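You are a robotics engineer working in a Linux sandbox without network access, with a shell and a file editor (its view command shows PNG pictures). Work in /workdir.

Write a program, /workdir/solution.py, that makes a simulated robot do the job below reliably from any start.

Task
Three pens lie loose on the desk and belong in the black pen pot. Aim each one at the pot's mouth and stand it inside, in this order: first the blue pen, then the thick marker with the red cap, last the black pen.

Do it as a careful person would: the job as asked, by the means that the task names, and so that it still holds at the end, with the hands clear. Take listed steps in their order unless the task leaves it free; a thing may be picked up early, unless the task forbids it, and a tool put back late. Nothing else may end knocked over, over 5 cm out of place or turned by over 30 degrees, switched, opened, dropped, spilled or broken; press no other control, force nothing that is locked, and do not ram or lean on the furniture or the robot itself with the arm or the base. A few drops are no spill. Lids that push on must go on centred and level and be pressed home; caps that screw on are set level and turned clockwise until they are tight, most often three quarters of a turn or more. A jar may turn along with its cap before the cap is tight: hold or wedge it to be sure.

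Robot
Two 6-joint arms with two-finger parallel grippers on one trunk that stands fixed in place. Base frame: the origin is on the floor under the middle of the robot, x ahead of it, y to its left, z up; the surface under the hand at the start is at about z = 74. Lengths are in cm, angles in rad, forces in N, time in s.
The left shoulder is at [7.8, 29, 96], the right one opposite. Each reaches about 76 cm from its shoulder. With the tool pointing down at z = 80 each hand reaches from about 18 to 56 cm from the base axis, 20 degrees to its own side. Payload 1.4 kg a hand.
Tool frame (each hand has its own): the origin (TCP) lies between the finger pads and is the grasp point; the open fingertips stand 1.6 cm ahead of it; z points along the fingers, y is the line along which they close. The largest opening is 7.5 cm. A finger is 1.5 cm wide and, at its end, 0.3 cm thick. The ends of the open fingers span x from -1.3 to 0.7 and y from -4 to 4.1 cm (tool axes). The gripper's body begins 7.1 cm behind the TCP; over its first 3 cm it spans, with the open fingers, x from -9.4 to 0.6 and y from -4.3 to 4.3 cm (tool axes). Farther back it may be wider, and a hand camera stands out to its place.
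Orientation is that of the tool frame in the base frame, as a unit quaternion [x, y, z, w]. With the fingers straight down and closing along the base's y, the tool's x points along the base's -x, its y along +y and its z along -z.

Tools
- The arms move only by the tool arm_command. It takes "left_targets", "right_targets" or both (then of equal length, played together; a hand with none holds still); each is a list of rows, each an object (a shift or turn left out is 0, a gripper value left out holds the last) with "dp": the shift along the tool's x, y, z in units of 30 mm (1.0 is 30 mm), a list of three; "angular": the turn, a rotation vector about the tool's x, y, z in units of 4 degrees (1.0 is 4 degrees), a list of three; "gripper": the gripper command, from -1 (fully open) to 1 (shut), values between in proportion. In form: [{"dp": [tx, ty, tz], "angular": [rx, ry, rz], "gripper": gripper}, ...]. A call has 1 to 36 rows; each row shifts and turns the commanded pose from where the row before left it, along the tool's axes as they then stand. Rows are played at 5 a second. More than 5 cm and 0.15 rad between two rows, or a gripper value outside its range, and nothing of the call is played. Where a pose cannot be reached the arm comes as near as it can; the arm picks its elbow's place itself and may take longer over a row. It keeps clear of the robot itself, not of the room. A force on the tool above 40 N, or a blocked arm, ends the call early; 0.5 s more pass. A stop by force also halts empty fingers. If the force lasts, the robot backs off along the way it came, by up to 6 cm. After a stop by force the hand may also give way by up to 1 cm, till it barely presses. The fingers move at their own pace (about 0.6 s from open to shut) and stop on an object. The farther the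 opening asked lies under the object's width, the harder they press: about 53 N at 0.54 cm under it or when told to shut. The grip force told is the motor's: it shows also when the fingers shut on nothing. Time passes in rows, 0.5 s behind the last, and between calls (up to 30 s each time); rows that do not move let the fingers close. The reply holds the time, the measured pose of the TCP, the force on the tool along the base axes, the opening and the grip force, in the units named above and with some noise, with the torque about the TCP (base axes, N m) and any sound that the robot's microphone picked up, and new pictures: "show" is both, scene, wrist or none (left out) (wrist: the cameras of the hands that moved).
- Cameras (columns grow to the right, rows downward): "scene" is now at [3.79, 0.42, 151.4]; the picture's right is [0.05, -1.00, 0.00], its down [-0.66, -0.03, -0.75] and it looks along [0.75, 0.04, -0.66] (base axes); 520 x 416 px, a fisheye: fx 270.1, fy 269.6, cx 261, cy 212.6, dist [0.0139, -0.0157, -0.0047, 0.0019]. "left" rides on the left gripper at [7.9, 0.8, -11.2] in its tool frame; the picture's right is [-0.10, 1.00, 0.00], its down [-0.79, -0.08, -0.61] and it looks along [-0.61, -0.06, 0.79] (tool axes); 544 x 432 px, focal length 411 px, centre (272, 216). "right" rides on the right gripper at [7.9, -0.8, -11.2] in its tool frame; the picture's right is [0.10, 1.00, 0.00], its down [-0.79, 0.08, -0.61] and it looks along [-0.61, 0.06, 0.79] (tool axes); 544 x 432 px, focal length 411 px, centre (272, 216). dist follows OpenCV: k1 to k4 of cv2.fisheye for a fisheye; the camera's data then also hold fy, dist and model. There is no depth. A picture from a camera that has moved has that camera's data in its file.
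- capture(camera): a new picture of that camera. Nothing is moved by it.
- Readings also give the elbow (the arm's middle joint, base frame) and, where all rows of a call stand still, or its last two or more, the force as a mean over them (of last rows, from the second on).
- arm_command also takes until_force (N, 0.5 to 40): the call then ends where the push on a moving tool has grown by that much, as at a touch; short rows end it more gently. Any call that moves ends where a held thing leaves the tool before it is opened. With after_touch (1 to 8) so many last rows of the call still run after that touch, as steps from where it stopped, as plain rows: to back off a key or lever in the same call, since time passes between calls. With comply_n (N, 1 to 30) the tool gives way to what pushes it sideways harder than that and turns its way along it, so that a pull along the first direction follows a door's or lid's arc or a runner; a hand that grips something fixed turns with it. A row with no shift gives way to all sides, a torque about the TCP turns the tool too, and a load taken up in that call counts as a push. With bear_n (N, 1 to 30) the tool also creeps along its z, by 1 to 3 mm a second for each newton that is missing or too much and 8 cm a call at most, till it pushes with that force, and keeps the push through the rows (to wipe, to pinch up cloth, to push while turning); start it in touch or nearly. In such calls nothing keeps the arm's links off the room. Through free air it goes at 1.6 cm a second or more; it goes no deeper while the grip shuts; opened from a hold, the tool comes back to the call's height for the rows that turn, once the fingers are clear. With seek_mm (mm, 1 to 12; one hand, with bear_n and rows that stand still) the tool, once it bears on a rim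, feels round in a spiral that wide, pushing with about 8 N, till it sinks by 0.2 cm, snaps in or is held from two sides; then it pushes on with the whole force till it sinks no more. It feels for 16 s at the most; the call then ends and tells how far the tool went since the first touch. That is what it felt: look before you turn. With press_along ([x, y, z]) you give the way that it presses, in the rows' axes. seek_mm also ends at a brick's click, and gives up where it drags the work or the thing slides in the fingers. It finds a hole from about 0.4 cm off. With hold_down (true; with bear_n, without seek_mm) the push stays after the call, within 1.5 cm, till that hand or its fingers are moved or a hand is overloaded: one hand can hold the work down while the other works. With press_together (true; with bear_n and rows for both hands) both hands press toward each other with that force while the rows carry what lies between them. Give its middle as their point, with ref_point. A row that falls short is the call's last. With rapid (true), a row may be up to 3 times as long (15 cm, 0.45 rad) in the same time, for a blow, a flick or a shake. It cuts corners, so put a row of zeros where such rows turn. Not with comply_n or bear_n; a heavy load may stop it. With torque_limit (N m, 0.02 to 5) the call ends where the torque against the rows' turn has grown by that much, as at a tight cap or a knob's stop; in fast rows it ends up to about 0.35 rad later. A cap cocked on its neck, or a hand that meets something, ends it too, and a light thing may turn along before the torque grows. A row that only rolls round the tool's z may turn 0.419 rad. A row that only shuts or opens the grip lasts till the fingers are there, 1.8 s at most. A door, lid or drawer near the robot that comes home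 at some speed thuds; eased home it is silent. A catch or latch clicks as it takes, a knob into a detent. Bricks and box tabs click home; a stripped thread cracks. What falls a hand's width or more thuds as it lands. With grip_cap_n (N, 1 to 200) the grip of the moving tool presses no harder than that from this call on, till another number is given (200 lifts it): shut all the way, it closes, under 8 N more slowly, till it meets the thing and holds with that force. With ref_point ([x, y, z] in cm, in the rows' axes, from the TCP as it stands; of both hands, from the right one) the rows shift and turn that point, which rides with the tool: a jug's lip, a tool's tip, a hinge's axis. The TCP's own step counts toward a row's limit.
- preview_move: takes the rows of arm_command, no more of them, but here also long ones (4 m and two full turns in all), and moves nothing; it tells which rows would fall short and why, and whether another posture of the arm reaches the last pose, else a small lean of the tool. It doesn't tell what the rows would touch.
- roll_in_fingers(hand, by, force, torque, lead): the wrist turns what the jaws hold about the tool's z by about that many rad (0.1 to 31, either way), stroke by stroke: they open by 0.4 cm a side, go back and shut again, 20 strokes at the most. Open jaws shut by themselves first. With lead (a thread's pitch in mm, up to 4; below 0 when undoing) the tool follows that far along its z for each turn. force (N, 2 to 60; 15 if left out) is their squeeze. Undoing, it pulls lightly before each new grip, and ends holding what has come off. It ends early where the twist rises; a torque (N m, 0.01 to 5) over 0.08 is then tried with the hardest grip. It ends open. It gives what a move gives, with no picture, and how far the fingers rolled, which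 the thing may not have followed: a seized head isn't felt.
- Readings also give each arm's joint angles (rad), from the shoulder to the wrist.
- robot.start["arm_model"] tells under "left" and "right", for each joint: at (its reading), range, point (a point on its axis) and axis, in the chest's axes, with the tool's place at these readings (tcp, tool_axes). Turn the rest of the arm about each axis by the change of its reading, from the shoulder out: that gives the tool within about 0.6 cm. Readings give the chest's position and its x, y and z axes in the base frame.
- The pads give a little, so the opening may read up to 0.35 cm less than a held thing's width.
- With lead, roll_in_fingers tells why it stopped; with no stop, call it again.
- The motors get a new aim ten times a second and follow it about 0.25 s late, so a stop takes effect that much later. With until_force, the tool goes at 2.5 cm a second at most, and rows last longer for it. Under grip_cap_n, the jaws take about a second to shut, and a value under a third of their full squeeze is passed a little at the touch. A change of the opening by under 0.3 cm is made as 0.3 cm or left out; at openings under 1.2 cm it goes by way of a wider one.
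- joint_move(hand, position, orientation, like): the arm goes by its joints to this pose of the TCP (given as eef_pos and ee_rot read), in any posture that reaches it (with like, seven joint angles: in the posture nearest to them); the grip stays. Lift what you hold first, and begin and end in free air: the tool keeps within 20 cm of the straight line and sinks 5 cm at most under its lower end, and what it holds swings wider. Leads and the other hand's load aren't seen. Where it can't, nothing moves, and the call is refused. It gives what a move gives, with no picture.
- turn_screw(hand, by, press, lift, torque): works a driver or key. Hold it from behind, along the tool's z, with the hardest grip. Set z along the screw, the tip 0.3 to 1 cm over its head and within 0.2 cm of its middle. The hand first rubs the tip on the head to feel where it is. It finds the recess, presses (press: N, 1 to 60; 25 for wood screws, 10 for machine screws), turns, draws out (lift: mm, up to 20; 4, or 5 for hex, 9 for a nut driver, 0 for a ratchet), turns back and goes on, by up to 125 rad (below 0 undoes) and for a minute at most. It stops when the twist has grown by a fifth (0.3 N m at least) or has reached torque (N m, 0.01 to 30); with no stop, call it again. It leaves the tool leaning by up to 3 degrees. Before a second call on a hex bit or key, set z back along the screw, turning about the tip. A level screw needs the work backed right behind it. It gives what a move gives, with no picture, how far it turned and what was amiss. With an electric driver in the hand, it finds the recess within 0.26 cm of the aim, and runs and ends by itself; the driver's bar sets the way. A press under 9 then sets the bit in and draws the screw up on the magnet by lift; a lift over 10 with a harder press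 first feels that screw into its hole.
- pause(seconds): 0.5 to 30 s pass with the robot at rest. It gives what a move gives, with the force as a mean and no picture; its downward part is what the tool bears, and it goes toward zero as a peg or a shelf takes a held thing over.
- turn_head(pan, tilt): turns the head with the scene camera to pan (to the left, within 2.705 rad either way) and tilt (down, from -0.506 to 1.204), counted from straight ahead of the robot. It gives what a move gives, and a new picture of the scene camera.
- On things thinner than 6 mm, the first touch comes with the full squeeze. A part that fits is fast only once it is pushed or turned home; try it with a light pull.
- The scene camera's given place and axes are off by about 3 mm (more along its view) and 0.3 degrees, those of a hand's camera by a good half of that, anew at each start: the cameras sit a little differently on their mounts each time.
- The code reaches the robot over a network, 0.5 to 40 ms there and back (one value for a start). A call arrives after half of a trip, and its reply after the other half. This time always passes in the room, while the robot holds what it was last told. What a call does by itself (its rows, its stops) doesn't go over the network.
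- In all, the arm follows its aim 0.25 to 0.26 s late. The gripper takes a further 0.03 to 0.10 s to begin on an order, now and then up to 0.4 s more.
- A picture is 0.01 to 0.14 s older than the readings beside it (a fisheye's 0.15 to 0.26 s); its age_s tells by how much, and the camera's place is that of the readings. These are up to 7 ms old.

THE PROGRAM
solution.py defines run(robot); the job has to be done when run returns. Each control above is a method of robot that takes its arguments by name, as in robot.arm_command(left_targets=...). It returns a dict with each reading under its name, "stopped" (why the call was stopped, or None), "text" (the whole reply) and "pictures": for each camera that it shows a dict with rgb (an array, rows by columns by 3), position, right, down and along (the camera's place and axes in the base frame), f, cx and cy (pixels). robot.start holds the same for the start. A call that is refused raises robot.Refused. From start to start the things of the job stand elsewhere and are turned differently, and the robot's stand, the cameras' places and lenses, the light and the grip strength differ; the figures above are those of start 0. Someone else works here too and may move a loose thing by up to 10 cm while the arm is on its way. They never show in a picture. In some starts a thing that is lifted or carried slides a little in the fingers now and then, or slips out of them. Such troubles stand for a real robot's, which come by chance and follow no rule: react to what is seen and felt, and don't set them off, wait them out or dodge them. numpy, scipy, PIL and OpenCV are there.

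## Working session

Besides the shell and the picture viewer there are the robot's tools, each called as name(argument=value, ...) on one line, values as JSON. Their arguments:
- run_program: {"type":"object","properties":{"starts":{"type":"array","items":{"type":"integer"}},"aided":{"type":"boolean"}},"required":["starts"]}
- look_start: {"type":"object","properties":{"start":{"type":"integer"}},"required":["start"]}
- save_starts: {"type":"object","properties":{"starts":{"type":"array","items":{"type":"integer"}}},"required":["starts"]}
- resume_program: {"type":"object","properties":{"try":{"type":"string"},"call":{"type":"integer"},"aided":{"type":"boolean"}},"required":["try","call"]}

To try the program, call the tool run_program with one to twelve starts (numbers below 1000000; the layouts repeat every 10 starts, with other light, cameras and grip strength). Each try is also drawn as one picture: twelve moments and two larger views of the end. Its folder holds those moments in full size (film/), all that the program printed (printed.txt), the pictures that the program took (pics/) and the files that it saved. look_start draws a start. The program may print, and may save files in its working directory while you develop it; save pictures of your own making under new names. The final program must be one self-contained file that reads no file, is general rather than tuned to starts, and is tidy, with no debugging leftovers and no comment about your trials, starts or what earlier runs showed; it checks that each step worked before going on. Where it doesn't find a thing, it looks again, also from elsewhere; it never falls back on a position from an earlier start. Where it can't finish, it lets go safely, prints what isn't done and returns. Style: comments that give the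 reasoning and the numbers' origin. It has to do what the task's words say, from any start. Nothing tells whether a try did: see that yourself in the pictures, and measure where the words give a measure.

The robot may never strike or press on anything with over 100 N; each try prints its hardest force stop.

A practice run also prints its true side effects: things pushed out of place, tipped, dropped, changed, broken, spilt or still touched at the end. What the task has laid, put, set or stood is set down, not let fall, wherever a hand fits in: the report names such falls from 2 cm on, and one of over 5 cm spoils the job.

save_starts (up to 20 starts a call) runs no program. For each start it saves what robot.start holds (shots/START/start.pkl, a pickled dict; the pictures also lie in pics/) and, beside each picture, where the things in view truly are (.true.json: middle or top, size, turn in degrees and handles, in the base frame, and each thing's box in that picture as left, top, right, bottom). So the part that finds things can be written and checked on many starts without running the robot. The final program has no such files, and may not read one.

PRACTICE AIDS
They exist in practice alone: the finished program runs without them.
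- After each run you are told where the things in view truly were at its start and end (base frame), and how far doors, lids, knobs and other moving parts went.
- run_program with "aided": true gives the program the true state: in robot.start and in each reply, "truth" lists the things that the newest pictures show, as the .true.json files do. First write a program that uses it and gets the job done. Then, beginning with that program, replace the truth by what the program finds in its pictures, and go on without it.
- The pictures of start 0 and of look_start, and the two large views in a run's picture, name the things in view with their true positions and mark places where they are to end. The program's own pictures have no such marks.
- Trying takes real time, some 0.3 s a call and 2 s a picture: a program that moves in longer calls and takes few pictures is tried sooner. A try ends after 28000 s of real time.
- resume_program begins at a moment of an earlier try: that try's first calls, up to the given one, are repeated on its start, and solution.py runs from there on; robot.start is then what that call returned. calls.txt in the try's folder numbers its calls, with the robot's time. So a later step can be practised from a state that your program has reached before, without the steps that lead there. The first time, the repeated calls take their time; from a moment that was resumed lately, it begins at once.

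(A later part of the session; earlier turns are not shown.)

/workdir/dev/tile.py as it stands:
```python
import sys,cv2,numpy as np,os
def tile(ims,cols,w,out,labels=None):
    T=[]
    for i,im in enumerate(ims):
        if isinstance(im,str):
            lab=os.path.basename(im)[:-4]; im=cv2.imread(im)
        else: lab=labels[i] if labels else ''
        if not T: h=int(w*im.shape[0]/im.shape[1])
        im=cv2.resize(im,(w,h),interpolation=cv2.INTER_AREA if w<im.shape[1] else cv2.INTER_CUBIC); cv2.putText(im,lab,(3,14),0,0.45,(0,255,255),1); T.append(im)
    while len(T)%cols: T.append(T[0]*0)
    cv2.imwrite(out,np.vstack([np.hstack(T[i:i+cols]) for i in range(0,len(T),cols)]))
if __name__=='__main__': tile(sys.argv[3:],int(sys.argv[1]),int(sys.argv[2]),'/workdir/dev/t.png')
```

```bash
cd /workdir; cat src/60_job.py
```

```text
# ------------------------------------------------------------------- the job

HEAD_TILT = 0.98    # puts the middle of the desk in the middle of the head's picture
GRIP_FORCE = 30     # N; ample for 20 g, and it holds a pen against the light push on the pot's floor
EMPTY = 0.15        # fingers that are shut farther than this hold nothing
POT_FOUND = 0.36    # the pot matches by 0.45 to 0.65, other black things by under 0.3
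HELD_FOUND = 0.2
STANDING_FOUND = 0.33

# How large the arm's errors are expected to be: the wrist joints account for the 2 to 6 degrees.
ERROR_SPREAD = np.r_[np.array([2, 1.5, 1.5, 5, 2, 3]) * DEG, 1.5, 1.5, 1.5]


class Job:
    def __init__(self, robot):
        self.robot = robot
        right, left = self.arms = [Arm(robot, "right"), Arm(robot, "left")]
        right.other, left.other = left, right
        self.room = Room()
        self.sightings = {arm: [] for arm in self.arms}

    # -- moving about

    def travel(self, arm, goal):
        if np.abs(goal - arm.joints).max() > 0.03:
            route = plan_route(self.room, arm, goal) if self.room.map else [arm.joints, goal]
            arm.follow(route, pace=0.8 if arm.held else 1.0)

    def park(self, arm, *ahead):
        self.travel(arm, arm.parked(*ahead))
        if not arm.held and arm.opening < MAX_OPENING - 0.3:
            arm.set_opening(MAX_OPENING)

    @staticmethod
    def feel_way(arm, target, down, beyond):
        """Go step by step along a line to so far beyond the target, or until something is touched.

        Returns how far past the target the tool got. Friction drowns a light touch in the force reading.
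        But the arm is soft, about 5 N for each cm that it is held back, so a touch shows as the tool
        staying behind its aim: 0.45 cm are some 2.5 N.
        """
        behind = 0.0
        for _ in range(30):
            off = arm.pose[:3, 3] - target[:3, 3]
            past = off @ down
            if behind > 0.45 or past > beyond:
                break
            step = 0.7 if past < -1.7 else 0.35
            arm.play([shift(step * down - 0.5 * (off - past * down)) @ arm.aim])
            missed = step - (arm.pose[:3, 3] - target[:3, 3] - off) @ down
            behind = behind + missed if missed > 0.3 * step else 0.0
        return past

    # -- looking

    def note_pot(self, view):
        """Update the pot's place from the head's view. Returns whether it was found."""
        pot, score = find_pot(view)
        if score > POT_FOUND:
            self.room.move_pot(pot)
        return score > POT_FOUND

    def survey(self):
        """Find the pot and the loose pens with the head, with the hands elsewhere if need be."""
        room = self.room
        for ahead in (26.0, 21.0, 31.0):
            for arm in self.arms:
                self.park(arm, ahead)
            view = View(self.robot.capture(camera="scene")["pictures"]["scene"])
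            if self.note_pot(view):
                break
        else:
            raise Setback("the pot is not to be seen standing on the desk")
        desk = DeskMap(view)
        pens = [find_pen(view, kind, desk, room.pot) for kind in ORDER]
        room.lying = {pen.kind: pen for pen in pens if pen.score > pen.kind.found}
        room.standing = {kind: pen for kind, pen in room.standing.items() if kind not in room.lying}
        desk.apart_from(room.pot, room.lying.values())
        room.map = desk

    def sight(self, arm):
        """Look at the pot with the head and this hand, and fit the arm's errors so that they agree.

        Returns both views, or None if one of them does not show the pot.
        """
        view = arm.look("both")
        head = View(arm.reply["pictures"]["scene"])
        if not self.note_pot(head):
            return None
        sightings = self.sightings[arm]
        seen, score = sight_pot(view, self.room.pot, 2.5 if len(sightings) > 1 else 4.5)
        if score < POT_FOUND:
            return None
        ends = np.array([[0], [POT_HEIGHT]]) * UP
        sightings[:] = [old for old in sightings if np.abs(old[0] - arm.joints).max() > 0.1]    # one to a posture
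        sightings.append((arm.joints, self.room.pot + ends, apply(seen, ends)))

        def misfit(error):
            rows = [error / ERROR_SPREAD]
            for q, points, local in sightings:
                expected = apply(inverse(arm.true_pose(q, error) @ arm.mount), points)
                # Directions are good to a pixel or two (0.003 rad), distances to about 0.8 cm.
                rows += [(unit(expected) - unit(local)).ravel() / 0.003, (norm(expected) - norm(local)) / 0.8]
            return np.concatenate(rows)

        arm.error = least_squares(misfit, arm.error, loss="soft_l1", f_scale=2, x_scale=ERROR_SPREAD).x
        return head, arm.view()

    def calibrate(self, arm):
        """Three looks at the pot, with the wrist turned very differently, tell the joints' offsets apart."""
        for side in ((-20, 60, 33, 40), (30, 55, 33, -50), (45, 40, 38, 10), (20, 45, 40, 30), (60, 55, 40, -20)):
            if len(self.sightings[arm]) < 3:
                self.travel(arm, plan_view(arm, self.room.pot + 2 * UP, *side))
                self.sight(arm)
        if len(self.sightings[arm]) < 2:
            raise Setback(f"the {arm.name} hand does not see the pot")
        self.park(arm)

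    def watch(self, arm):
        self.travel(arm, plan_watch(self.room, arm))
        views = self.sight(arm)
        if not views:
            raise Setback("the pot is not where it was")
        return views

    def seek_pen(self, kind):
        """Look with the hands for a pen that the head does not see: in the pot, then over the desk from the sides."""
        room = self.room
        views = []
        for arm in self.arms:
            views += self.watch(arm)
            self.park(arm)
        pen = find_standing(views[1:], room.pot, kind)
        if pen.score > STANDING_FOUND:
            room.standing[kind] = pen
            return
        for arm in self.arms:
            for ahead, aside in ((8, 0), (-14, 10), (4, 22)):
                self.travel(arm, plan_view(arm, room.pot + [ahead, -aside * arm.side, 0], 20, 55, 44, 0))
                pen = find_pen(arm.look(), kind, room.map, room.pot)
                if pen.score > kind.found:
                    room.lying[kind] = pen
                    room.map.apart_from(room.pot, room.lying.values())
                    break
            self.park(arm)
            if kind in room.lying:
                return
        raise Setback(f"the {kind.name} is not to be seen")

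    # -- handling a pen

    def pick(self, grip, pen):
        arm, kind = grip.arm, pen.kind
        self.travel(arm, arm.solve(overhead(arm, grip.pose(pen), LOOK_HEIGHTS[0]))[0])
        # The hand's own camera guides the way down: from two heights, and again while the pen seems to shift.
        for step in range(4):
            found = refine_pen(arm.look(), pen, 2.5 if step == 0 else 1.2, (12 if step == 0 else 6) * DEG, unseen=0.45)
            if found.score < 0.5:
                raise Setback(f"the {kind.name} is no longer where it was seen")
            moved, pen = norm(found.centre - pen.centre), found
            if step and moved < 0.6:
                break
            self.room.lying[kind] = pen
            planned, grip = grip, plan_grip(self.room, [arm], pen, grip.for_pot, [grip.flip])
            if grip.cost > planned.cost + 3:
                raise Setback(f"the {kind.name} lies too awkwardly for this grip")
            if step == 0:
                arm.set_opening(2 * (kind.radius + FINGER_GAP))
            arm.glide(overhead(arm, grip.pose(pen), LOOK_HEIGHTS[1]))
        arm.glide(overhead(arm, grip.pose(pen), 1.2))
        if abs(self.feel_way(arm, grip.pose(pen), -UP, 2.0)) > 1.8:
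            raise Setback(f"the fingertips did not meet the desk beside the {kind.name}")
        arm.set_opening(0.0, grip_cap_n=GRIP_FORCE)
        if not -0.45 < arm.opening - 2 * kind.radius < 0.5:     # the pads give up to 0.35 cm; a clip adds up to 0.3
            raise Setback(f"the fingers did not close on the {kind.name}")
        # The fingers have centred the pen, and it is as high above their tips as it was planned.
        slid = (arm.pose[:3, 3] - grip.pose(pen)[:3, 3]) @ pen.axis
        arm.held = pen.moved(inverse(shift(slid * pen.axis) @ grip.pose(pen)))
        del self.room.lying[kind]
        arm.glide(overhead(arm, arm.pose, 5.0))
        self.check_grip(arm)

    @staticmethod
    def check_grip(arm):
        if arm.opening < EMPTY:
            kind, arm.held = arm.held.kind, None
            raise Setback(f"the {kind.name} slipped out of the fingers")

    @staticmethod
    def let_go(arm, play):
        width = 2 * arm.held.kind.radius + play
        arm.held = None
        arm.set_opening(width)

    def lay_down(self, arm):
        pose = plan_lay_down(self.room, arm)
        self.travel(arm, arm.solve(overhead(arm, pose, 4.5))[0])
        self.check_grip(arm)
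        arm.glide(overhead(arm, pose, 1.2))
        self.feel_way(arm, pose, -UP, 2.0)
        self.room.lying[arm.held.kind] = arm.held.moved(pose)
        self.let_go(arm, 2 * FINGER_GAP)
        arm.glide(overhead(arm, arm.pose, 6.0))

    def observe(self, arm, held, befores):
        """Where the head and the other hand see the pen in this one. The pot's place is checked, too."""
        room = self.room
        self.check_grip(arm)
        view = arm.other.look("both")
        seen, score = sight_pot(view, room.pot, 2.5)
        if score < POT_FOUND:
            raise Setback("the pot is not where it was")
        rim = apply(view.pose @ seen, POT_HEIGHT * UP)
        room.move_pot(view.place + (rim - view.place) * (view.place[2] - RIM_Z) / (view.place[2] - rim[2])
                      - POT_HEIGHT * UP)
        held = find_held([View(arm.other.reply["pictures"]["scene"]), view], befores, arm.pose, held)
        if held.score < HELD_FOUND:
            raise Setback(f"the {held.kind.name} is not to be seen in the fingers")
        return held

    def lower_in(self, arm, held, befores, blocked):
        """One go at aiming the held pen at the pot's mouth and lowering it. Returns the pen as last seen, and
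        whether it has come to stand."""
        room = self.room
        entry, pot = plan_entry(room, arm, held, blocked), room.pot
        if entry.cost > 15:
            raise Setback(f"the {held.kind.name} can't go into the pot as it is held")
        for height in AIM_HEIGHTS:
            target = entry.pose(held, height)
            if height > POT_DEPTH:
                arm.settle(target)
            elif self.feel_way(arm, target, entry.down, -0.3) < -0.3:
                break
            held = self.observe(arm, held, befores)
            if entry.miss(foot_of(held, arm.pose) - (room.pot - pot)) > 1.3:
                return held, False
        else:
            # A pen that has slid down in the fingers, or rests on another's foot, stands up to 2 cm early.
            if self.feel_way(arm, entry.pose(held, 0.0), entry.down, 1.2) > -2.0:
                return held, True
        blocked.append(foot_of(held, arm.pose))
        return held, False

    def lift_out(self, arm):
        """Rise straight up, until a pen in the fingers would clear those in the pot."""
        height = FLOOR_Z + AIM_HEIGHTS[0] + 11.5 - arm.pose[2, 3]       # 11.5 cm of it hang below the fingers
        for share in (1.0, 0.85, 0.7, 0.5):
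            target = shift(share * height * UP) @ arm.pose
            if height > 1 and arm.solve(target)[1] > -0.05:
                return arm.glide(target, step=1.5)

    def stand(self, arm, befores):
        room, held = self.room, arm.held
        entry = plan_entry(room, arm, held)
        if not np.isfinite(entry.cost):
            raise Setback(f"the {held.kind.name} can't go into the pot as it is held")
        self.travel(arm, arm.solve(entry.pose(held, AIM_HEIGHTS[0]))[0])
        blocked = []
        for _ in range(4):
            held, stands = self.lower_in(arm, self.observe(arm, held, befores), befores, blocked)
            if stands:
                break
            self.lift_out(arm)
        else:
            raise Setback(f"the {held.kind.name} did not go into the pot")
        room.standing[held.kind] = held.moved(arm.pose)
        self.let_go(arm, 1.2)
        arm.glide(shift(3 * UP - 4 * level(heading(arm.pose[:3, 2]))) @ arm.pose)
        self.park(arm)
        views = self.watch(arm.other)
        for kind in room.standing:
            room.standing[kind] = find_standing(views, room.pot, kind)

    def advance(self, kind):
        """Stand this pen in the pot or, if it lies badly for that, lay it where it lies well."""
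        room = self.room
        pen = room.lying[kind]
        able = arms_for_pot(room, self.arms[0], kind)
        if not able:
            raise Setback("the pot is out of reach")
        grip, any_grip = plan_grip(room, able, pen, True), plan_grip(room, self.arms, pen, False)
        if not np.isfinite(any_grip.cost):
            raise Setback(f"the {kind.name} is out of reach")
        if grip.cost > any_grip.cost + 0.8:
            self.pick(any_grip, pen)
            self.lay_down(any_grip.arm)
        else:
            befores = self.watch(grip.arm.other)
            self.pick(grip, pen)
            self.stand(grip.arm, befores)

    def recover(self):
        """Free the hands after a setback: out of the pot or off the desk, and a pen still held is laid down."""
        for arm in self.arms:
            place = arm.pose[:3, 3]
            if place[2] < DESK_Z + 5:
                if not arm.held:
                    arm.set_opening(max(arm.opening + 0.5, 3.0))
                arm.follow([arm.joints, raised(arm, arm.joints, 5.0)], pace=0.4)
            elif self.room.pot is not None and norm(place[:2] - self.room.pot[:2]) < 12 and arm.pose[2, 2] > -0.8:
                self.lift_out(arm)
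        for arm in self.arms:
            if arm.held:
                self.check_grip(arm)
                self.park(arm.other)
                self.note_pot(View(self.robot.capture(camera="scene")["pictures"]["scene"]))
                self.lay_down(arm)

    def run(self):
        self.robot.turn_head(pan=0.0, tilt=HEAD_TILT)
        room, setbacks = self.room, 0
        for _ in range(24):     # a pen takes two rounds at most if nothing goes wrong
            try:
                self.recover()
                self.survey()
                left = [kind for kind in ORDER if kind not in room.standing]
                if not left:
                    print("All three pens stand in the pot.")
                    return
                if setbacks >= 10:
                    break
                for arm in self.arms:
                    self.calibrate(arm)
                if left[0] not in room.lying:
                    self.seek_pen(left[0])
                if left[0] in room.lying:
                    self.advance(left[0])
            except Setback as setback:
                setbacks += 1
                print(f"Looking again: {setback}.")
                if setbacks > 11:
                    break
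        print("Not done:", ", ".join(kind.name for kind in ORDER if kind not in room.standing) or "the final check")


def run(robot):
    Job(robot).run()
```

```bash
cd /workdir; cat src/40_map.py src/50_plan.py
```

```text
# ------------------------------------------------------- what else is around

def disc(size):
    return cv2.getStructuringElement(cv2.MORPH_ELLIPSE, (size, size))


def wider_than(mask, cells):
    return cv2.morphologyEx(mask.astype(np.uint8), cv2.MORPH_OPEN, disc(cells))


class DeskMap:
    """Where the desk is free and where other things stand, from the head's picture.

    There is no depth, so heights go by the kind of thing: keyboard, sponge and cables
    are under 3.5 cm, and a pale, bluish patch is the mug of 9.5 cm.
    """

    STEP, LOW, TALL = 0.5, 3.5, 10.0

    def __init__(self, view):
        self.eye = view.place
        self.points = desk_points(self.STEP)
        cues = cv2.GaussianBlur(np.nan_to_num(view.at(self.points)), (0, 0), 0.7)
        # The brighter half of the area is nearly all desk. Lamp and screen light it
        # unevenly, so its colour is then followed from place to place, over some 8 cm.
        odd = cues - np.median(cues[cues[..., DARK] < np.median(cues[..., DARK])], axis=0)
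        for slack in (1.5, 1.2, 1.0):
            bare = ((odd[..., DARK] < 0.3 * slack) & (odd[..., BLUISH] < 0.035 * slack)
                    & (odd[..., BLUISH] > -0.2) & (np.abs(odd[..., REDDISH]) < 0.15))
            weight = bare.astype(np.float32)
            odd = cues - (cv2.GaussianBlur(cues * weight[..., None], (0, 0), 16)
                          / (cv2.GaussianBlur(weight, (0, 0), 16)[..., None] + 1e-9))
        # Coffee stains are a little darker and browner than the desk; a wide deep blue patch is the cloth.
        stain = ((odd[..., DARK] < 0.6) & (odd[..., BLUISH] < -0.02) & (odd[..., BLUISH] > -0.2)
                 & (odd[..., REDDISH] > 0.01) & (odd[..., REDDISH] < 0.15))
        cloth = cv2.dilate(wider_than(odd[..., BLUISH] > 0.4, 11), disc(7)) > 0
        self.flat = bare | stain | cloth
        # The mug's shaded side and handle have the desk's colour; they reach 4 cm past its pale patch.
        # That patch is high on the mug, which so stands some 4.5 cm nearer than it looks.
        pale = cv2.dilate(wider_than((odd[..., BLUISH] > 0.035) & (odd[..., DARK] < 0.4) & ~cloth, 6), disc(17))
        self.tall = cv2.dilate(pale, np.ones((10, 1), np.uint8), anchor=(0, 0))
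        _, labels = cv2.connectedComponents(wider_than(bare | stain, 5))
        self.top = labels == np.argmax(np.bincount(labels[labels > 0], minlength=2))    # not the floor beyond the edge
        self.from_low = self.from_tall = self.from_any = None

    def at(self, layer, points):
        cells = (points[..., :2] - self.points[0, 0, :2]) / self.STEP
        return map_coordinates(layer.astype(np.float32), np.moveaxis(cells, -1, 0), order=1, mode="nearest")

    def apart_from(self, pot, pens):
        """Work out the distances to everything but the pot and the pens, whose shapes are known better."""
        axis = pot + np.linspace(0, POT_HEIGHT + 3, 9)[:, None] * UP
        hidden = self.eye + (axis - self.eye) * (self.eye[2] - DESK_Z) / (self.eye[2] - axis[:, 2:])
        known = [norm(self.points[:, :, None, :2] - centres[:, :2]).min(-1) < radius for centres, radius in
                 [(hidden, POT_RADIUS + 1.8)] + [(pen.points(15), pen.kind.radius + 1.2) for pen in pens]]
        low = wider_than(~np.any([self.flat] + known, axis=0), 3)
        taken = ~np.any([self.top] + known[1:], axis=0)
        taken[0] = True
        self.from_low, self.from_tall, self.from_any = (
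            self.STEP * cv2.distanceTransform((mask == 0).astype(np.uint8), cv2.DIST_L2, 5)
            for mask in (low, self.tall, taken))

    def freedom(self, centres, axes):
        """The share of a loop round each pen, 2 cm off, that lies on flat ground."""
        along, across = np.r_[span(7.5, 1.5), span(7.5, 1.5), -8.5, 8.5], np.r_[[-2] * 11, [2] * 11, 0, 0]
        loop = centres[:, None] + along[:, None] * axes[:, None] + across[:, None] * np.cross(UP, axes)[:, None]
        return self.at(self.flat, loop).mean(1)


def beside_or_above(beside, above):
    """The distance to an upright block, from those to its side and to its top."""
    return np.where((beside > 0) & (above > 0), np.hypot(beside, above), np.maximum(beside, above))


def from_pen(points, pen):
    along = np.clip((points - pen.centre) @ pen.axis, -pen.kind.length / 2, pen.kind.length / 2)
    return norm(points - pen.centre - along[..., None] * pen.axis) - pen.kind.radius


def hand_spheres(arm, opening):
    """The hand's outline as rows of x, y, z and radius in the tool's frame."""
    fingers = [(x, side * (opening / 2 + thick), z, 0) for z, back, thick in FINGER for side in (-1, 1)
               for x in np.linspace(back, 0.7, int((0.7 - back) / 3) + 2)]
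    body = [(x, y, z, 0) for x in np.linspace(-9.4, 0.6, 4) for y in (-4.3, 0, 4.3) for z in (-7.1, -9.5)]
    wrist = [(-4.4, 0, z, 4.2) for z in (-12, -16, -20, -24)]
    camera = [(8.7, -0.9 * arm.side, -12.3, 2.3), (5.5, 0, -12.5, 1), (3, 0, -12.7, 1)]     # a cube on a stalk
    return np.array(fingers + body + wrist + camera)


def short_of(value, wanted):
    """A cost that is 0 where the value suffices and 1 where it is nil."""
    return np.maximum(1 - value / wanted, 0) ** 2


class Room:
    """What is known of the desk, and how well a pose of a hand keeps clear of it."""

    def __init__(self):
        self.map = None
        self.pot = None
        self.lying = {}     # Kind: Pen on the desk
        self.standing = {}  # Kind: Pen in the pot

    def move_pot(self, pot):
        self.standing = {kind: pen.moved(shift(pot - self.pot)) for kind, pen in self.standing.items()}
        self.pot = pot

    def gaps(self, poses, spheres, target=None):
        """For each pose the least gap to the pot with its pens, to other things, and to the desk."""
        points, radii = apply(poses, spheres[:, :3]), spheres[:, 3]
        height = points[..., 2] - DESK_Z
        pot = [beside_or_above(norm(points[..., :2] - self.pot[:2]) - POT_RADIUS, height - POT_HEIGHT)]
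        pot += [from_pen(points, pen) for pen in self.standing.values()]
        other = [np.hypot(self.map.at(layer, points), np.maximum(height - top, 0))
                 for layer, top in ((self.map.from_low, DeskMap.LOW), (self.map.from_tall, DeskMap.TALL))]
        other += [from_pen(points, pen) for kind, pen in self.lying.items() if kind is not target]
        return ((np.min(pot, axis=0) - radii).min(-1), (np.min(other, axis=0) - radii).min(-1),
                (height - radii)[..., spheres[:, 2] < -4.5].min(-1))    # the fingertips may touch the desk


# ------------------------------------------------------------------ planning
# A pen is gripped across, with its long end toward the tool's +x, the camera's side.
# Raising the wrist then stands it up, and leaves the hand beside the pot's mouth rather
# than over it, which the arm could not reach. A cost of about 1 is a tight fit.

FINGER_GAP = 1.0    # room between each open finger and the pen
LOOK_HEIGHTS = (8.0, 3.5)
# Heights of a pen's foot over the pot's floor at which its aim is checked: 3 cm above
# the pens that stand 4.5 cm out of the pot, just above the rim, and just inside.
AIM_HEIGHTS = (POT_DEPTH + 7.5, POT_DEPTH + 1.5, POT_DEPTH - 2.5)
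USUAL_TILT = 15 * DEG   # so gripped, the fingers later slope up and away from the rim


def overhead(arm, poses, height):
    """Poses this much higher; past 3.5 cm they also draw in, as the arm reaches less far up there."""
    inward = -level(heading(poses[..., :3, 3] - arm.shoulder))
    return shift(height * UP + 0.35 * max(height - 3.5, 0) * inward) @ poses


def grip_pose(kind, centre, bearing, along, tilt, lean):
    """The tool at a lying pen, its lowest fingertip corner on the desk.

    The tool's x has this bearing; it grips `along` from the pen's middle, tilted along the pen and leaning across.
    """
    tip_height = 0.7 * np.abs(np.sin(tilt)) + kind.radius * np.abs(np.sin(lean))
    depth = 1.6 - (kind.radius - tip_height) / (np.cos(tilt) * np.cos(lean))    # where the pen crosses the tool's z
    return (shift(centre + np.asarray(along)[..., None] * level(bearing)) @ turn("z", bearing + np.pi)
            @ turn("y", np.pi) @ turn("x", lean) @ turn("y", tilt) @ shift(-np.asarray(depth)[..., None] * UP))


def usual_grip(kind, centre, bearing):
    return grip_pose(kind, centre, bearing, kind.hold - kind.length / 2, USUAL_TILT, 0.0)


def desk_cost(room, arm, kind, poses, watched):
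    """How tight it is to come down to these poses at the desk, with the other hand watching the pot or parked."""
    path = np.stack([poses] + [overhead(arm, poses, height) for height in LOOK_HEIGHTS])
    slack = arm.solve(path)[1].min(0)
    cost = np.where(slack > 0.02, 2 * short_of(slack, 0.2), np.inf)
    ok = np.isfinite(cost)
    if ok.any():
        spheres = hand_spheres(arm, 2 * (kind.radius + FINGER_GAP))
        pot, other, desk = (gap.min(0) for gap in room.gaps(path[:, ok], spheres, kind))
        cost[ok] += 6 * short_of(pot, 2.5) + 4 * short_of(other, 1.2) + 8 * short_of(desk, 3.5)
        # The hands meet when their middle lines are 10 cm apart.
        spine = np.linspace(0, -1.45, 4)[:, None] * WRIST_TO_TCP
        theirs = apply(arm.other.true_pose(plan_watch(room, arm.other) if watched else arm.other.parked()), spine)
        cost[ok] += 20 * short_of(norm(apply(path[:, ok], spine)[..., None, :] - theirs).min((0, 2, 3)) - 10, 8.0)
    return cost


@dataclass
class Grip:
    arm: Arm
    flip: float     # the tool's x against the pen's axis: 0 or pi
    along: float
    tilt: float
    lean: float
    for_pot: bool
    cost: float

    def pose(self, pen):
        return grip_pose(pen.kind, pen.centre, heading(pen.axis) + self.flip, self.along, self.tilt, self.lean)


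def plan_grip(room, arms, pen, for_pot, flips=(0, np.pi)):
    """The best grip: at one end and fit for standing the pen up, or else anywhere, just to move it."""
    end = pen.kind.length / 2 - pen.kind.hold
    # Leaning lifts one fingertip off the desk, so the thin pens allow less of it.
    leans = span(20 if pen.kind is MARKER else 10, 5) * DEG
    if for_pot:
        flip, along, tilt, lean = grid(flips, (-end,), np.arange(5, 21, 5) * DEG, leans)
        wish = 0.3 * ((tilt - USUAL_TILT) / (10 * DEG)) ** 2
    else:
        flip, along, tilt, lean = grid(flips, span(end, end / 2), np.arange(-40, 21, 5) * DEG, leans)
        wish = 0.3 * (tilt / (30 * DEG)) ** 2 + 0.15 * (along / end) ** 2
    wish = wish + (lean / leans[-1]) ** 2
    poses = grip_pose(pen.kind, pen.centre, heading(pen.axis) + flip, along, tilt, lean)
    grips = []
    for arm in arms:
        cost = wish + desk_cost(room, arm, pen.kind, poses, for_pot) + 0.1 * norm(arm.solve(poses)[0] - arm.joints)
        i = np.argmin(cost)
        grips.append(Grip(arm, flip[i], along[i], tilt[i], lean[i], for_pot, cost[i]))
    return min(grips, key=lambda grip: grip.cost)


def held_frame(held):
    """In the tool's frame: a frame at the held pen's middle, with x toward its end on the camera's side."""
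    x = held.axis * np.sign(held.axis[0])
    y = unit(np.array([0.0, 1.0, 0.0]) - x[1] * x)
    frame = shift(held.centre)
    frame[:3, :3] = np.c_[x, y, np.cross(x, y)]
    return frame


def foot_of(held, pose):
    return apply(pose @ held_frame(held), np.array([held.kind.length / 2, 0, 0]))


def plan_lay_down(room, arm):
    """The tool's pose for laying the held pen on free desk, where it is easy to grip for the pot."""
    kind = arm.held.kind
    x, y, bearing = grid(np.arange(33, 58, 3), span(28, 4), np.arange(0, 360, 20) * DEG)
    centres = np.c_[x, y, np.full_like(x, DESK_Z + kind.radius)]
    points = centres[:, None] + span(7, 3.5)[:, None] * level(bearing)[:, None]
    free = np.min([room.map.at(room.map.from_any, points)]
                  + [from_pen(points, pen) for pen in room.lying.values()], axis=(0, 2))
    keep = free > min(3.0, 0.7 * free.max())
    centres, bearing, free = centres[keep], bearing[keep], free[keep]
    poses = shift(centres) @ turn("z", bearing + np.pi) @ turn("y", np.pi) @ inverse(held_frame(arm.held))
    regrip = np.min([desk_cost(room, other, kind, usual_grip(kind, centres, bearing + flip), True)
                     for other in arms_for_pot(room, arm, kind) or [arm] for flip in (0, np.pi)], axis=0)
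    # A pen may roll a little when it is let go, so it should lie 8 cm from the desk's edge and from other things.
    cost = (desk_cost(room, arm, kind, poses, False) + np.minimum(regrip, 20) + 2 * short_of(free, 8.0)
            + 0.15 * norm(arm.solve(poses)[0] - arm.joints))
    if not np.isfinite(cost).any():
        raise Setback("there is no free place to lay the pen down")
    return poses[np.argmin(cost)]


@dataclass
class Entry:
    """A straight way into the pot."""
    foot: np.ndarray    # where it meets the pot's floor
    bearing: float      # where the fingers point, and the pen's top leans
    lean: float
    cost: float

    @property
    def down(self):
        return -np.cos(self.lean) * UP - np.sin(self.lean) * level(self.bearing)

    def miss(self, point):
        return norm(np.cross(point - self.foot, self.down))

    def pose(self, held, height):
        """The tool's pose with the held pen on this line, its foot so high above the floor."""
        return upright_pose(held, self.foot - self.down * height / np.cos(self.lean), self.bearing, self.lean)


def upright_pose(held, foot, bearing, lean):
    return (shift(foot) @ turn("z", bearing) @ turn("y", np.pi / 2 + lean)
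            @ shift([-held.kind.length / 2, 0, 0]) @ inverse(held_frame(held)))


def plan_entry(room, arm, held, blocked=()):
    """The way into the pot that keeps farthest from its wall, the pens already there and points found blocked.

    The pen had best lean a little away from the hand: once let go it then rests on the far rim, clear of the fingers.
    """
    x, y, swing, lean = grid(span(2.4, 0.4), span(2.4, 0.4), np.arange(-15, 46, 15) * DEG,
                             np.array([-14, -8, -2, 4, 8, 13, 20]) * DEG)
    bearing = heading(room.pot - arm.shoulder) + arm.side * swing
    heights = np.r_[np.linspace(0, POT_DEPTH, 7), POT_DEPTH + np.array([1.5, 3.0, 4.5]), AIM_HEIGHTS[0]]
    line = (np.c_[room.pot[0] + x, room.pot[1] + y, np.full_like(x, FLOOR_Z)][:, None]
            + heights[:, None] * (UP + np.tan(lean)[:, None] * level(bearing))[:, None])
    wall = POT_RADIUS - POT_WALL - held.kind.radius - norm(line[..., :2] - room.pot[:2])
    # Coming in 20 degrees from the side leaves the head's view of the pen open.
    cost = (5 * short_of(wall[:, 6], 2.0) + 2 * short_of(wall[:, 0], 1.5) + 0.01 * (x ** 2 + y ** 2)
            + 0.15 * ((swing - 20 * DEG) / (20 * DEG)) ** 2 + 0.1 * np.abs(lean - 8 * DEG) / (5 * DEG))
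    for pen in room.standing.values():
        cost += 2 * short_of(from_pen(line, pen).min(1) - held.kind.radius, 1.2)
    for point in blocked:
        cost += 6 * short_of(norm(line - point).min(1), 2.5)
    low, high = (upright_pose(held, line[:, i], bearing, lean) for i in (0, -1))
    slack = np.minimum(arm.solve(low)[1], arm.solve(high)[1])
    cost = np.where(slack > 0.03, cost + 2 * short_of(slack, 0.2), np.inf)
    best = np.argsort(cost)[:1200]
    pot, other, desk = room.gaps(low[best], hand_spheres(arm, 2 * held.kind.radius + 1.0))
    cost = cost[best] + 4 * short_of(pot, 1.2) + 2 * short_of(other, 1.2) + 8 * short_of(desk, 3.0)
    i = best[np.argmin(cost)]
    return Entry(line[i, 0], bearing[i], lean[i], cost.min())


def arms_for_pot(room, arm, kind):
    """Those of the two arms that can stand such a pen in the pot."""
    held = Pen(kind, np.zeros(3), level(0.0)).moved(inverse(usual_grip(kind, np.zeros(3), 0.0)))
    return [one for one in (arm, arm.other) if np.isfinite(plan_entry(room, one, held).cost)]


def plan_view(arm, target, swing, dip, distance, roll):
    """A posture whose camera looks at the target from about this side (degrees) and distance."""
    more = np.stack(grid(span(45, 15), span(15, 7.5), span(12, 4), span(45, 15)))
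    cost = np.sum((more / [[25], [10], [6], [30]]) ** 2, axis=0)
    swing, dip, distance, roll = more + [[swing], [dip], [distance], [roll]]
    # The target goes 9 degrees above the picture's middle, where the fingers hide nothing.
    poses = (shift(target) @ turn("z", heading(target - arm.shoulder) + arm.side * swing * DEG)
             @ turn("y", np.pi / 2 + dip * DEG) @ shift(-distance[:, None] * UP)
             @ turn("z", np.pi / 2 + arm.side * roll * DEG) @ turn("x", -9 * DEG) @ inverse(arm.mount))
    q, slack = arm.solve(poses)
    cost[(slack < 0.08) | (poses[:, 2, 3] < RIM_Z + 7)] = np.inf    # above the tops of pens in the pot
    if not np.isfinite(cost).any():
        raise Setback(f"the {arm.name} hand can't look there")
    return q[np.argmin(cost)]


def plan_watch(room, arm):
    """The posture in which a hand sees the pot, and a pen above it, from the side."""
    return plan_view(arm, room.pot + 8 * UP, 40, 45, 43, 0)


def raised(arm, q, height):
    higher, slack = arm.solve(overhead(arm, arm.true_pose(q), height))
    return higher if slack > -0.02 else q - [0, height / 50, 0, 0, 0, 0]    # the hand is some 50 cm from the shoulder


def plan_route(room, arm, goal):
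    """Postures from here to the goal: the shortest and lowest way that keeps clear of things."""
    spheres = swung = hand_spheres(arm, arm.opening)
    if arm.held:    # a pen can swing in the fingers unnoticed, and must miss the pot even then
        fan = apply(turn("y", span(60, 20) * DEG), arm.held.points(6) - PAD) + PAD
        spheres, swung = (np.r_[spheres, np.c_[points, np.full(len(points), arm.held.kind.radius)]]
                          for points in (arm.held.points(), fan.reshape(-1, 3)))

    def cost(route):
        poses = arm.true_pose(between(route, 8))
        lowest = (apply(poses, spheres[:, :3])[..., 2] - spheres[:, 3]).min(-1) - DESK_Z
        risk = (2 * short_of(room.gaps(poses, swung)[0], 4.0) + short_of(room.gaps(poses, spheres)[1], 4.0)
                + short_of(lowest, 3.5))
        lengths = norm(np.diff(apply(poses, spheres[:, :3]), axis=0)).max(-1)
        return lengths @ (1 + 20 * (risk[1:] + risk[:-1]))

    start = arm.joints
    stations = [[[raised(arm, q, height)] if height else [] for height in heights]
                for q, heights in ((start, (0, 5, 11)), ((start + goal) / 2, (0, 5, 11, 18)), (goal, (0, 5, 11)))]
    return min(([start, *a, *b, *c, goal] for a, b, c in itertools.product(*stations)), key=cost)
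```

```bash
cd /workdir; cat dev/lib.py dev/trace.py dev/show.py dev/calls.py dev/build.sh; ls runs
```

```text
import pickle,types,glob,sys,time,json
sys.path.insert(0,'/workdir/dev')
from tile import tile
import importlib.util
open('/tmp/sol_dev.py','w').write(''.join(open(f).read() for f in sorted(glob.glob('/workdir/src/*.py'))))
sys.path.insert(0,'/tmp')
from sol_dev import *
import sol_dev as S
np.set_printoptions(precision=2,suppress=True,linewidth=190)
def fake_arm(name,reply):
    return Arm(types.SimpleNamespace(start=reply),name)
def load(run): return pickle.load(open(f'/workdir/runs/{run}/log.pkl','rb'))
def arm_at(L,i,name):
    a=fake_arm(name,L[0][2]); a.reply=L[i][2]; a.error=L[i][3]['err'][name]; return a
def unpk(p): return p and Pen(ORDER[p[0]],p[1],p[2])


# ---- development tracing
import pickle as _pk, traceback as _tb
np.set_printoptions(precision=2,suppress=True,linewidth=220)
_LOG=[]; _ST={'t':0,'truth':None,'n':0}
import builtins as _bi
_OUT=[]
def print(*a):
    t=' '.join(str(x) for x in a); _OUT.append(t+'\n')
    if not t.startswith('['): _bi.print(f"({_ST['n']})",t)
def _fmt(x):
    if isinstance(x,Pen): return f'<{x.kind.name[:5]} {x.centre} {x.axis} s{x.score:.2f}>'
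    if isinstance(x,Grip): return f'<grip {x.arm.name} flip{x.flip:.0f} al{x.along:.1f} t{x.tilt/DEG:.0f} l{x.lean/DEG:.0f} c{x.cost:.2f}>'
    if isinstance(x,Entry): return f'<entry {x.foot} b{x.bearing/DEG:.0f} l{x.lean/DEG:.0f} c{x.cost:.2f}>'
    if isinstance(x,Arm): return f'{x.name}@{x.pose[:3,3]} w{x.opening}'
    if isinstance(x,(tuple,list)): return ' '.join(_fmt(y) for y in x)
    if isinstance(x,np.ndarray): return str(x[:3,3] if x.shape==(4,4) else x.ravel())
    if isinstance(x,(float,np.floating)): return '%.2f'%x
    if isinstance(x,(bool,np.bool_)): return str(x)
    return ''
def _wrap(owner,name,extra=None):
    f=owner[name] if isinstance(owner,dict) else getattr(owner,name)
    def g(*a,**k):
        r=f(*a,**k); print(f"[{_ST['n']} t{_ST['t']:.0f}] {name}",_fmt([x for x in a if isinstance(x,Arm)]),'->',_fmt(r),extra(a,r) if extra else ''); return r
    owner.__setitem__(name,g) if isinstance(owner,dict) else setattr(owner,name,g)
def _true(p):
    T=[t for t in (_ST['truth'] or []) if t['name']==('marker pen' if p.kind is MARKER else 'pen')]
    if not T: return ''
    t=min(T,key=lambda t:norm(t['centre']-p.centre)); return f"| est {p.centre} tilt {np.degrees(np.arcsin(abs(p.axis[2]))):.0f} true-est {t['centre']-p.centre} yaw {t.get('yaw')} tilt {t.get('tilt')} z {t.get('foot_top_z')}"
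_G=globals()
for _n in('find_pot','find_pen','plan_grip','plan_entry','plan_lay_down','sight_pot'): _wrap(_G,_n)
_wrap(_G,'find_standing',lambda a,r:_true(r)); _wrap(_G,'find_held',lambda a,r:'was '+_fmt(a[3])+_true(r.moved(a[2]))+f" pot {_ST['job'].room.pot[:2]}")
_wrap(Job,'sight',lambda a,r:np.r_[a[1].error[:6]/DEG,a[1].error[6:]] if r else 'UNSEEN'); _wrap(Job,'pick',lambda a,r:_fmt([a[1].arm,a[1].arm.held]))
_wrap(Job,'feel_way'); Job.feel_way=staticmethod(Job.feel_way); _wrap(Job,'lower_in')
_rp=refine_pen
def refine_pen(view,pen,*a,**k):
    r=_rp(view,pen,*a,**k)
    if 'unseen' in k: print(f"[{_ST['n']}] refine",_fmt(r),'moved',r.centre-pen.centre,'%.1f deg'%np.degrees(np.cross(pen.axis,r.axis)[2]))
    return r
class _Rec:
    def __init__(s,r): s._r=r; s.start=r.start; s.Refused=r.Refused
    def __getattr__(s,n):
        def f(**k):
            r=getattr(s._r,n)(**k); _ST['n']+=1; _ST['t']=r.get('t',_ST['t']); _ST['truth']=r.get('truth')
            J=_ST.get('job'); st=None
            if J and r.get('pictures'):
                pk=lambda p:p and (ORDER.index(p.kind),p.centre,p.axis)
                st=dict(err={a.name:a.error for a in J.arms},held={a.name:pk(a.held) for a in J.arms},pot=J.room.pot,standing=[pk(p) for p in J.room.standing.values()],lying=[pk(p) for p in J.room.lying.values()])
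            _LOG.append((n,k,r,st))
            odd=[l for l in r['text'].split('\n') if not l.startswith(('left_','right_','t:','chest','head pan','left joints','right joints','taken'))]
            if odd: print(f"[{_ST['n']} t{_ST['t']:.0f}] TEXT",odd)
            return r
        return f
def run(robot):
    _LOG.append(('start',{},robot.start,None))
    try:
        _ST['job']=Job(_Rec(robot)); _ST['job'].run()
    except Exception: print('CRASH',_tb.format_exc())
    finally:
        _pk.dump(_LOG,open('log.pkl','wb')); open('trace.txt','w').write(''.join(_OUT))
# python3 dev/show.py run cols width call[:cam] ...
import sys,pickle,numpy as np,cv2
sys.path.insert(0,'/workdir/dev')
from tile import tile
ims=[];labs=[];run=sys.argv[1];L=pickle.load(open(f'/workdir/runs/{run}/log.pkl','rb'))
for a in sys.argv[4:]:
    if '_start' in a: run=a; L=pickle.load(open(f'/workdir/runs/{run}/log.pkl','rb')); continue
    n,_,c=a.partition(':')
    for k,p in L[int(n)][2]['pictures'].items():
        if c and k[0]!=c[0] and not(c=='z' and k=='scene'): continue
        im=np.ascontiguousarray(p['rgb'][...,::-1])
        if k=='scene' and c!='s': im=im[130:290,160:360]
        ims.append(im); labs.append(f'{run[9:]} {n} {k}')
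tile(ims,int(sys.argv[2]),int(sys.argv[3]),'/workdir/dev/t.png',labs)
import sys,pickle,numpy as np
np.set_printoptions(precision=1,suppress=True,linewidth=250)
L=pickle.load(open(f'/workdir/runs/{sys.argv[1]}/log.pkl','rb'))
for i in range(int(sys.argv[2]),min(int(sys.argv[3])+1,len(L))):
    n,k,r,st=L[i]; h='left' if 'left_targets' in k else 'right' if 'right_targets' in k else None
    s=f"{i} t{r.get('t',0):.1f} "+(f"{h[0]}{len(k[h+'_targets'])} {np.array(r[h+'_eef_pos'])} w{r[h+'_opening']} g{r[h+'_finger_force']} F{np.array(r[h+'_contact_force'])}" if h else n)
    if r.get('pictures'): s+=' PIC'
    s+=' | '+' '.join(f"{t['name'][-3:] if t['name']!='marker pen' else 'mark'}{np.array(t['centre'])}/{t.get('yaw'):.0f}/{t.get('tilt',0)}" for t in r.get('truth') or [] if 'pen' in t['name'])
    print(s, r.get('stopped') or '')
cd /workdir; if [ "$1" = final ]; then cat src/*.py > solution.py; else cat src/*.py dev/trace.py > solution.py; fi; python3 -c "import solution"
002_start0
003_start5
004_start20
004_start21
004_start22
004_start23
004_start24
004_start25
004_start26
004_start27
004_start28
004_start29
005_start0
006_start1
006_start10
006_start2
006_start3
006_start4
006_start5
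006_start6
006_start7
006_start8
006_start9
007_start1
007_start10
007_start11
007_start12
007_start13
007_start14
007_start15
007_start16
007_start17
007_start18
007_start19
007_start7
```

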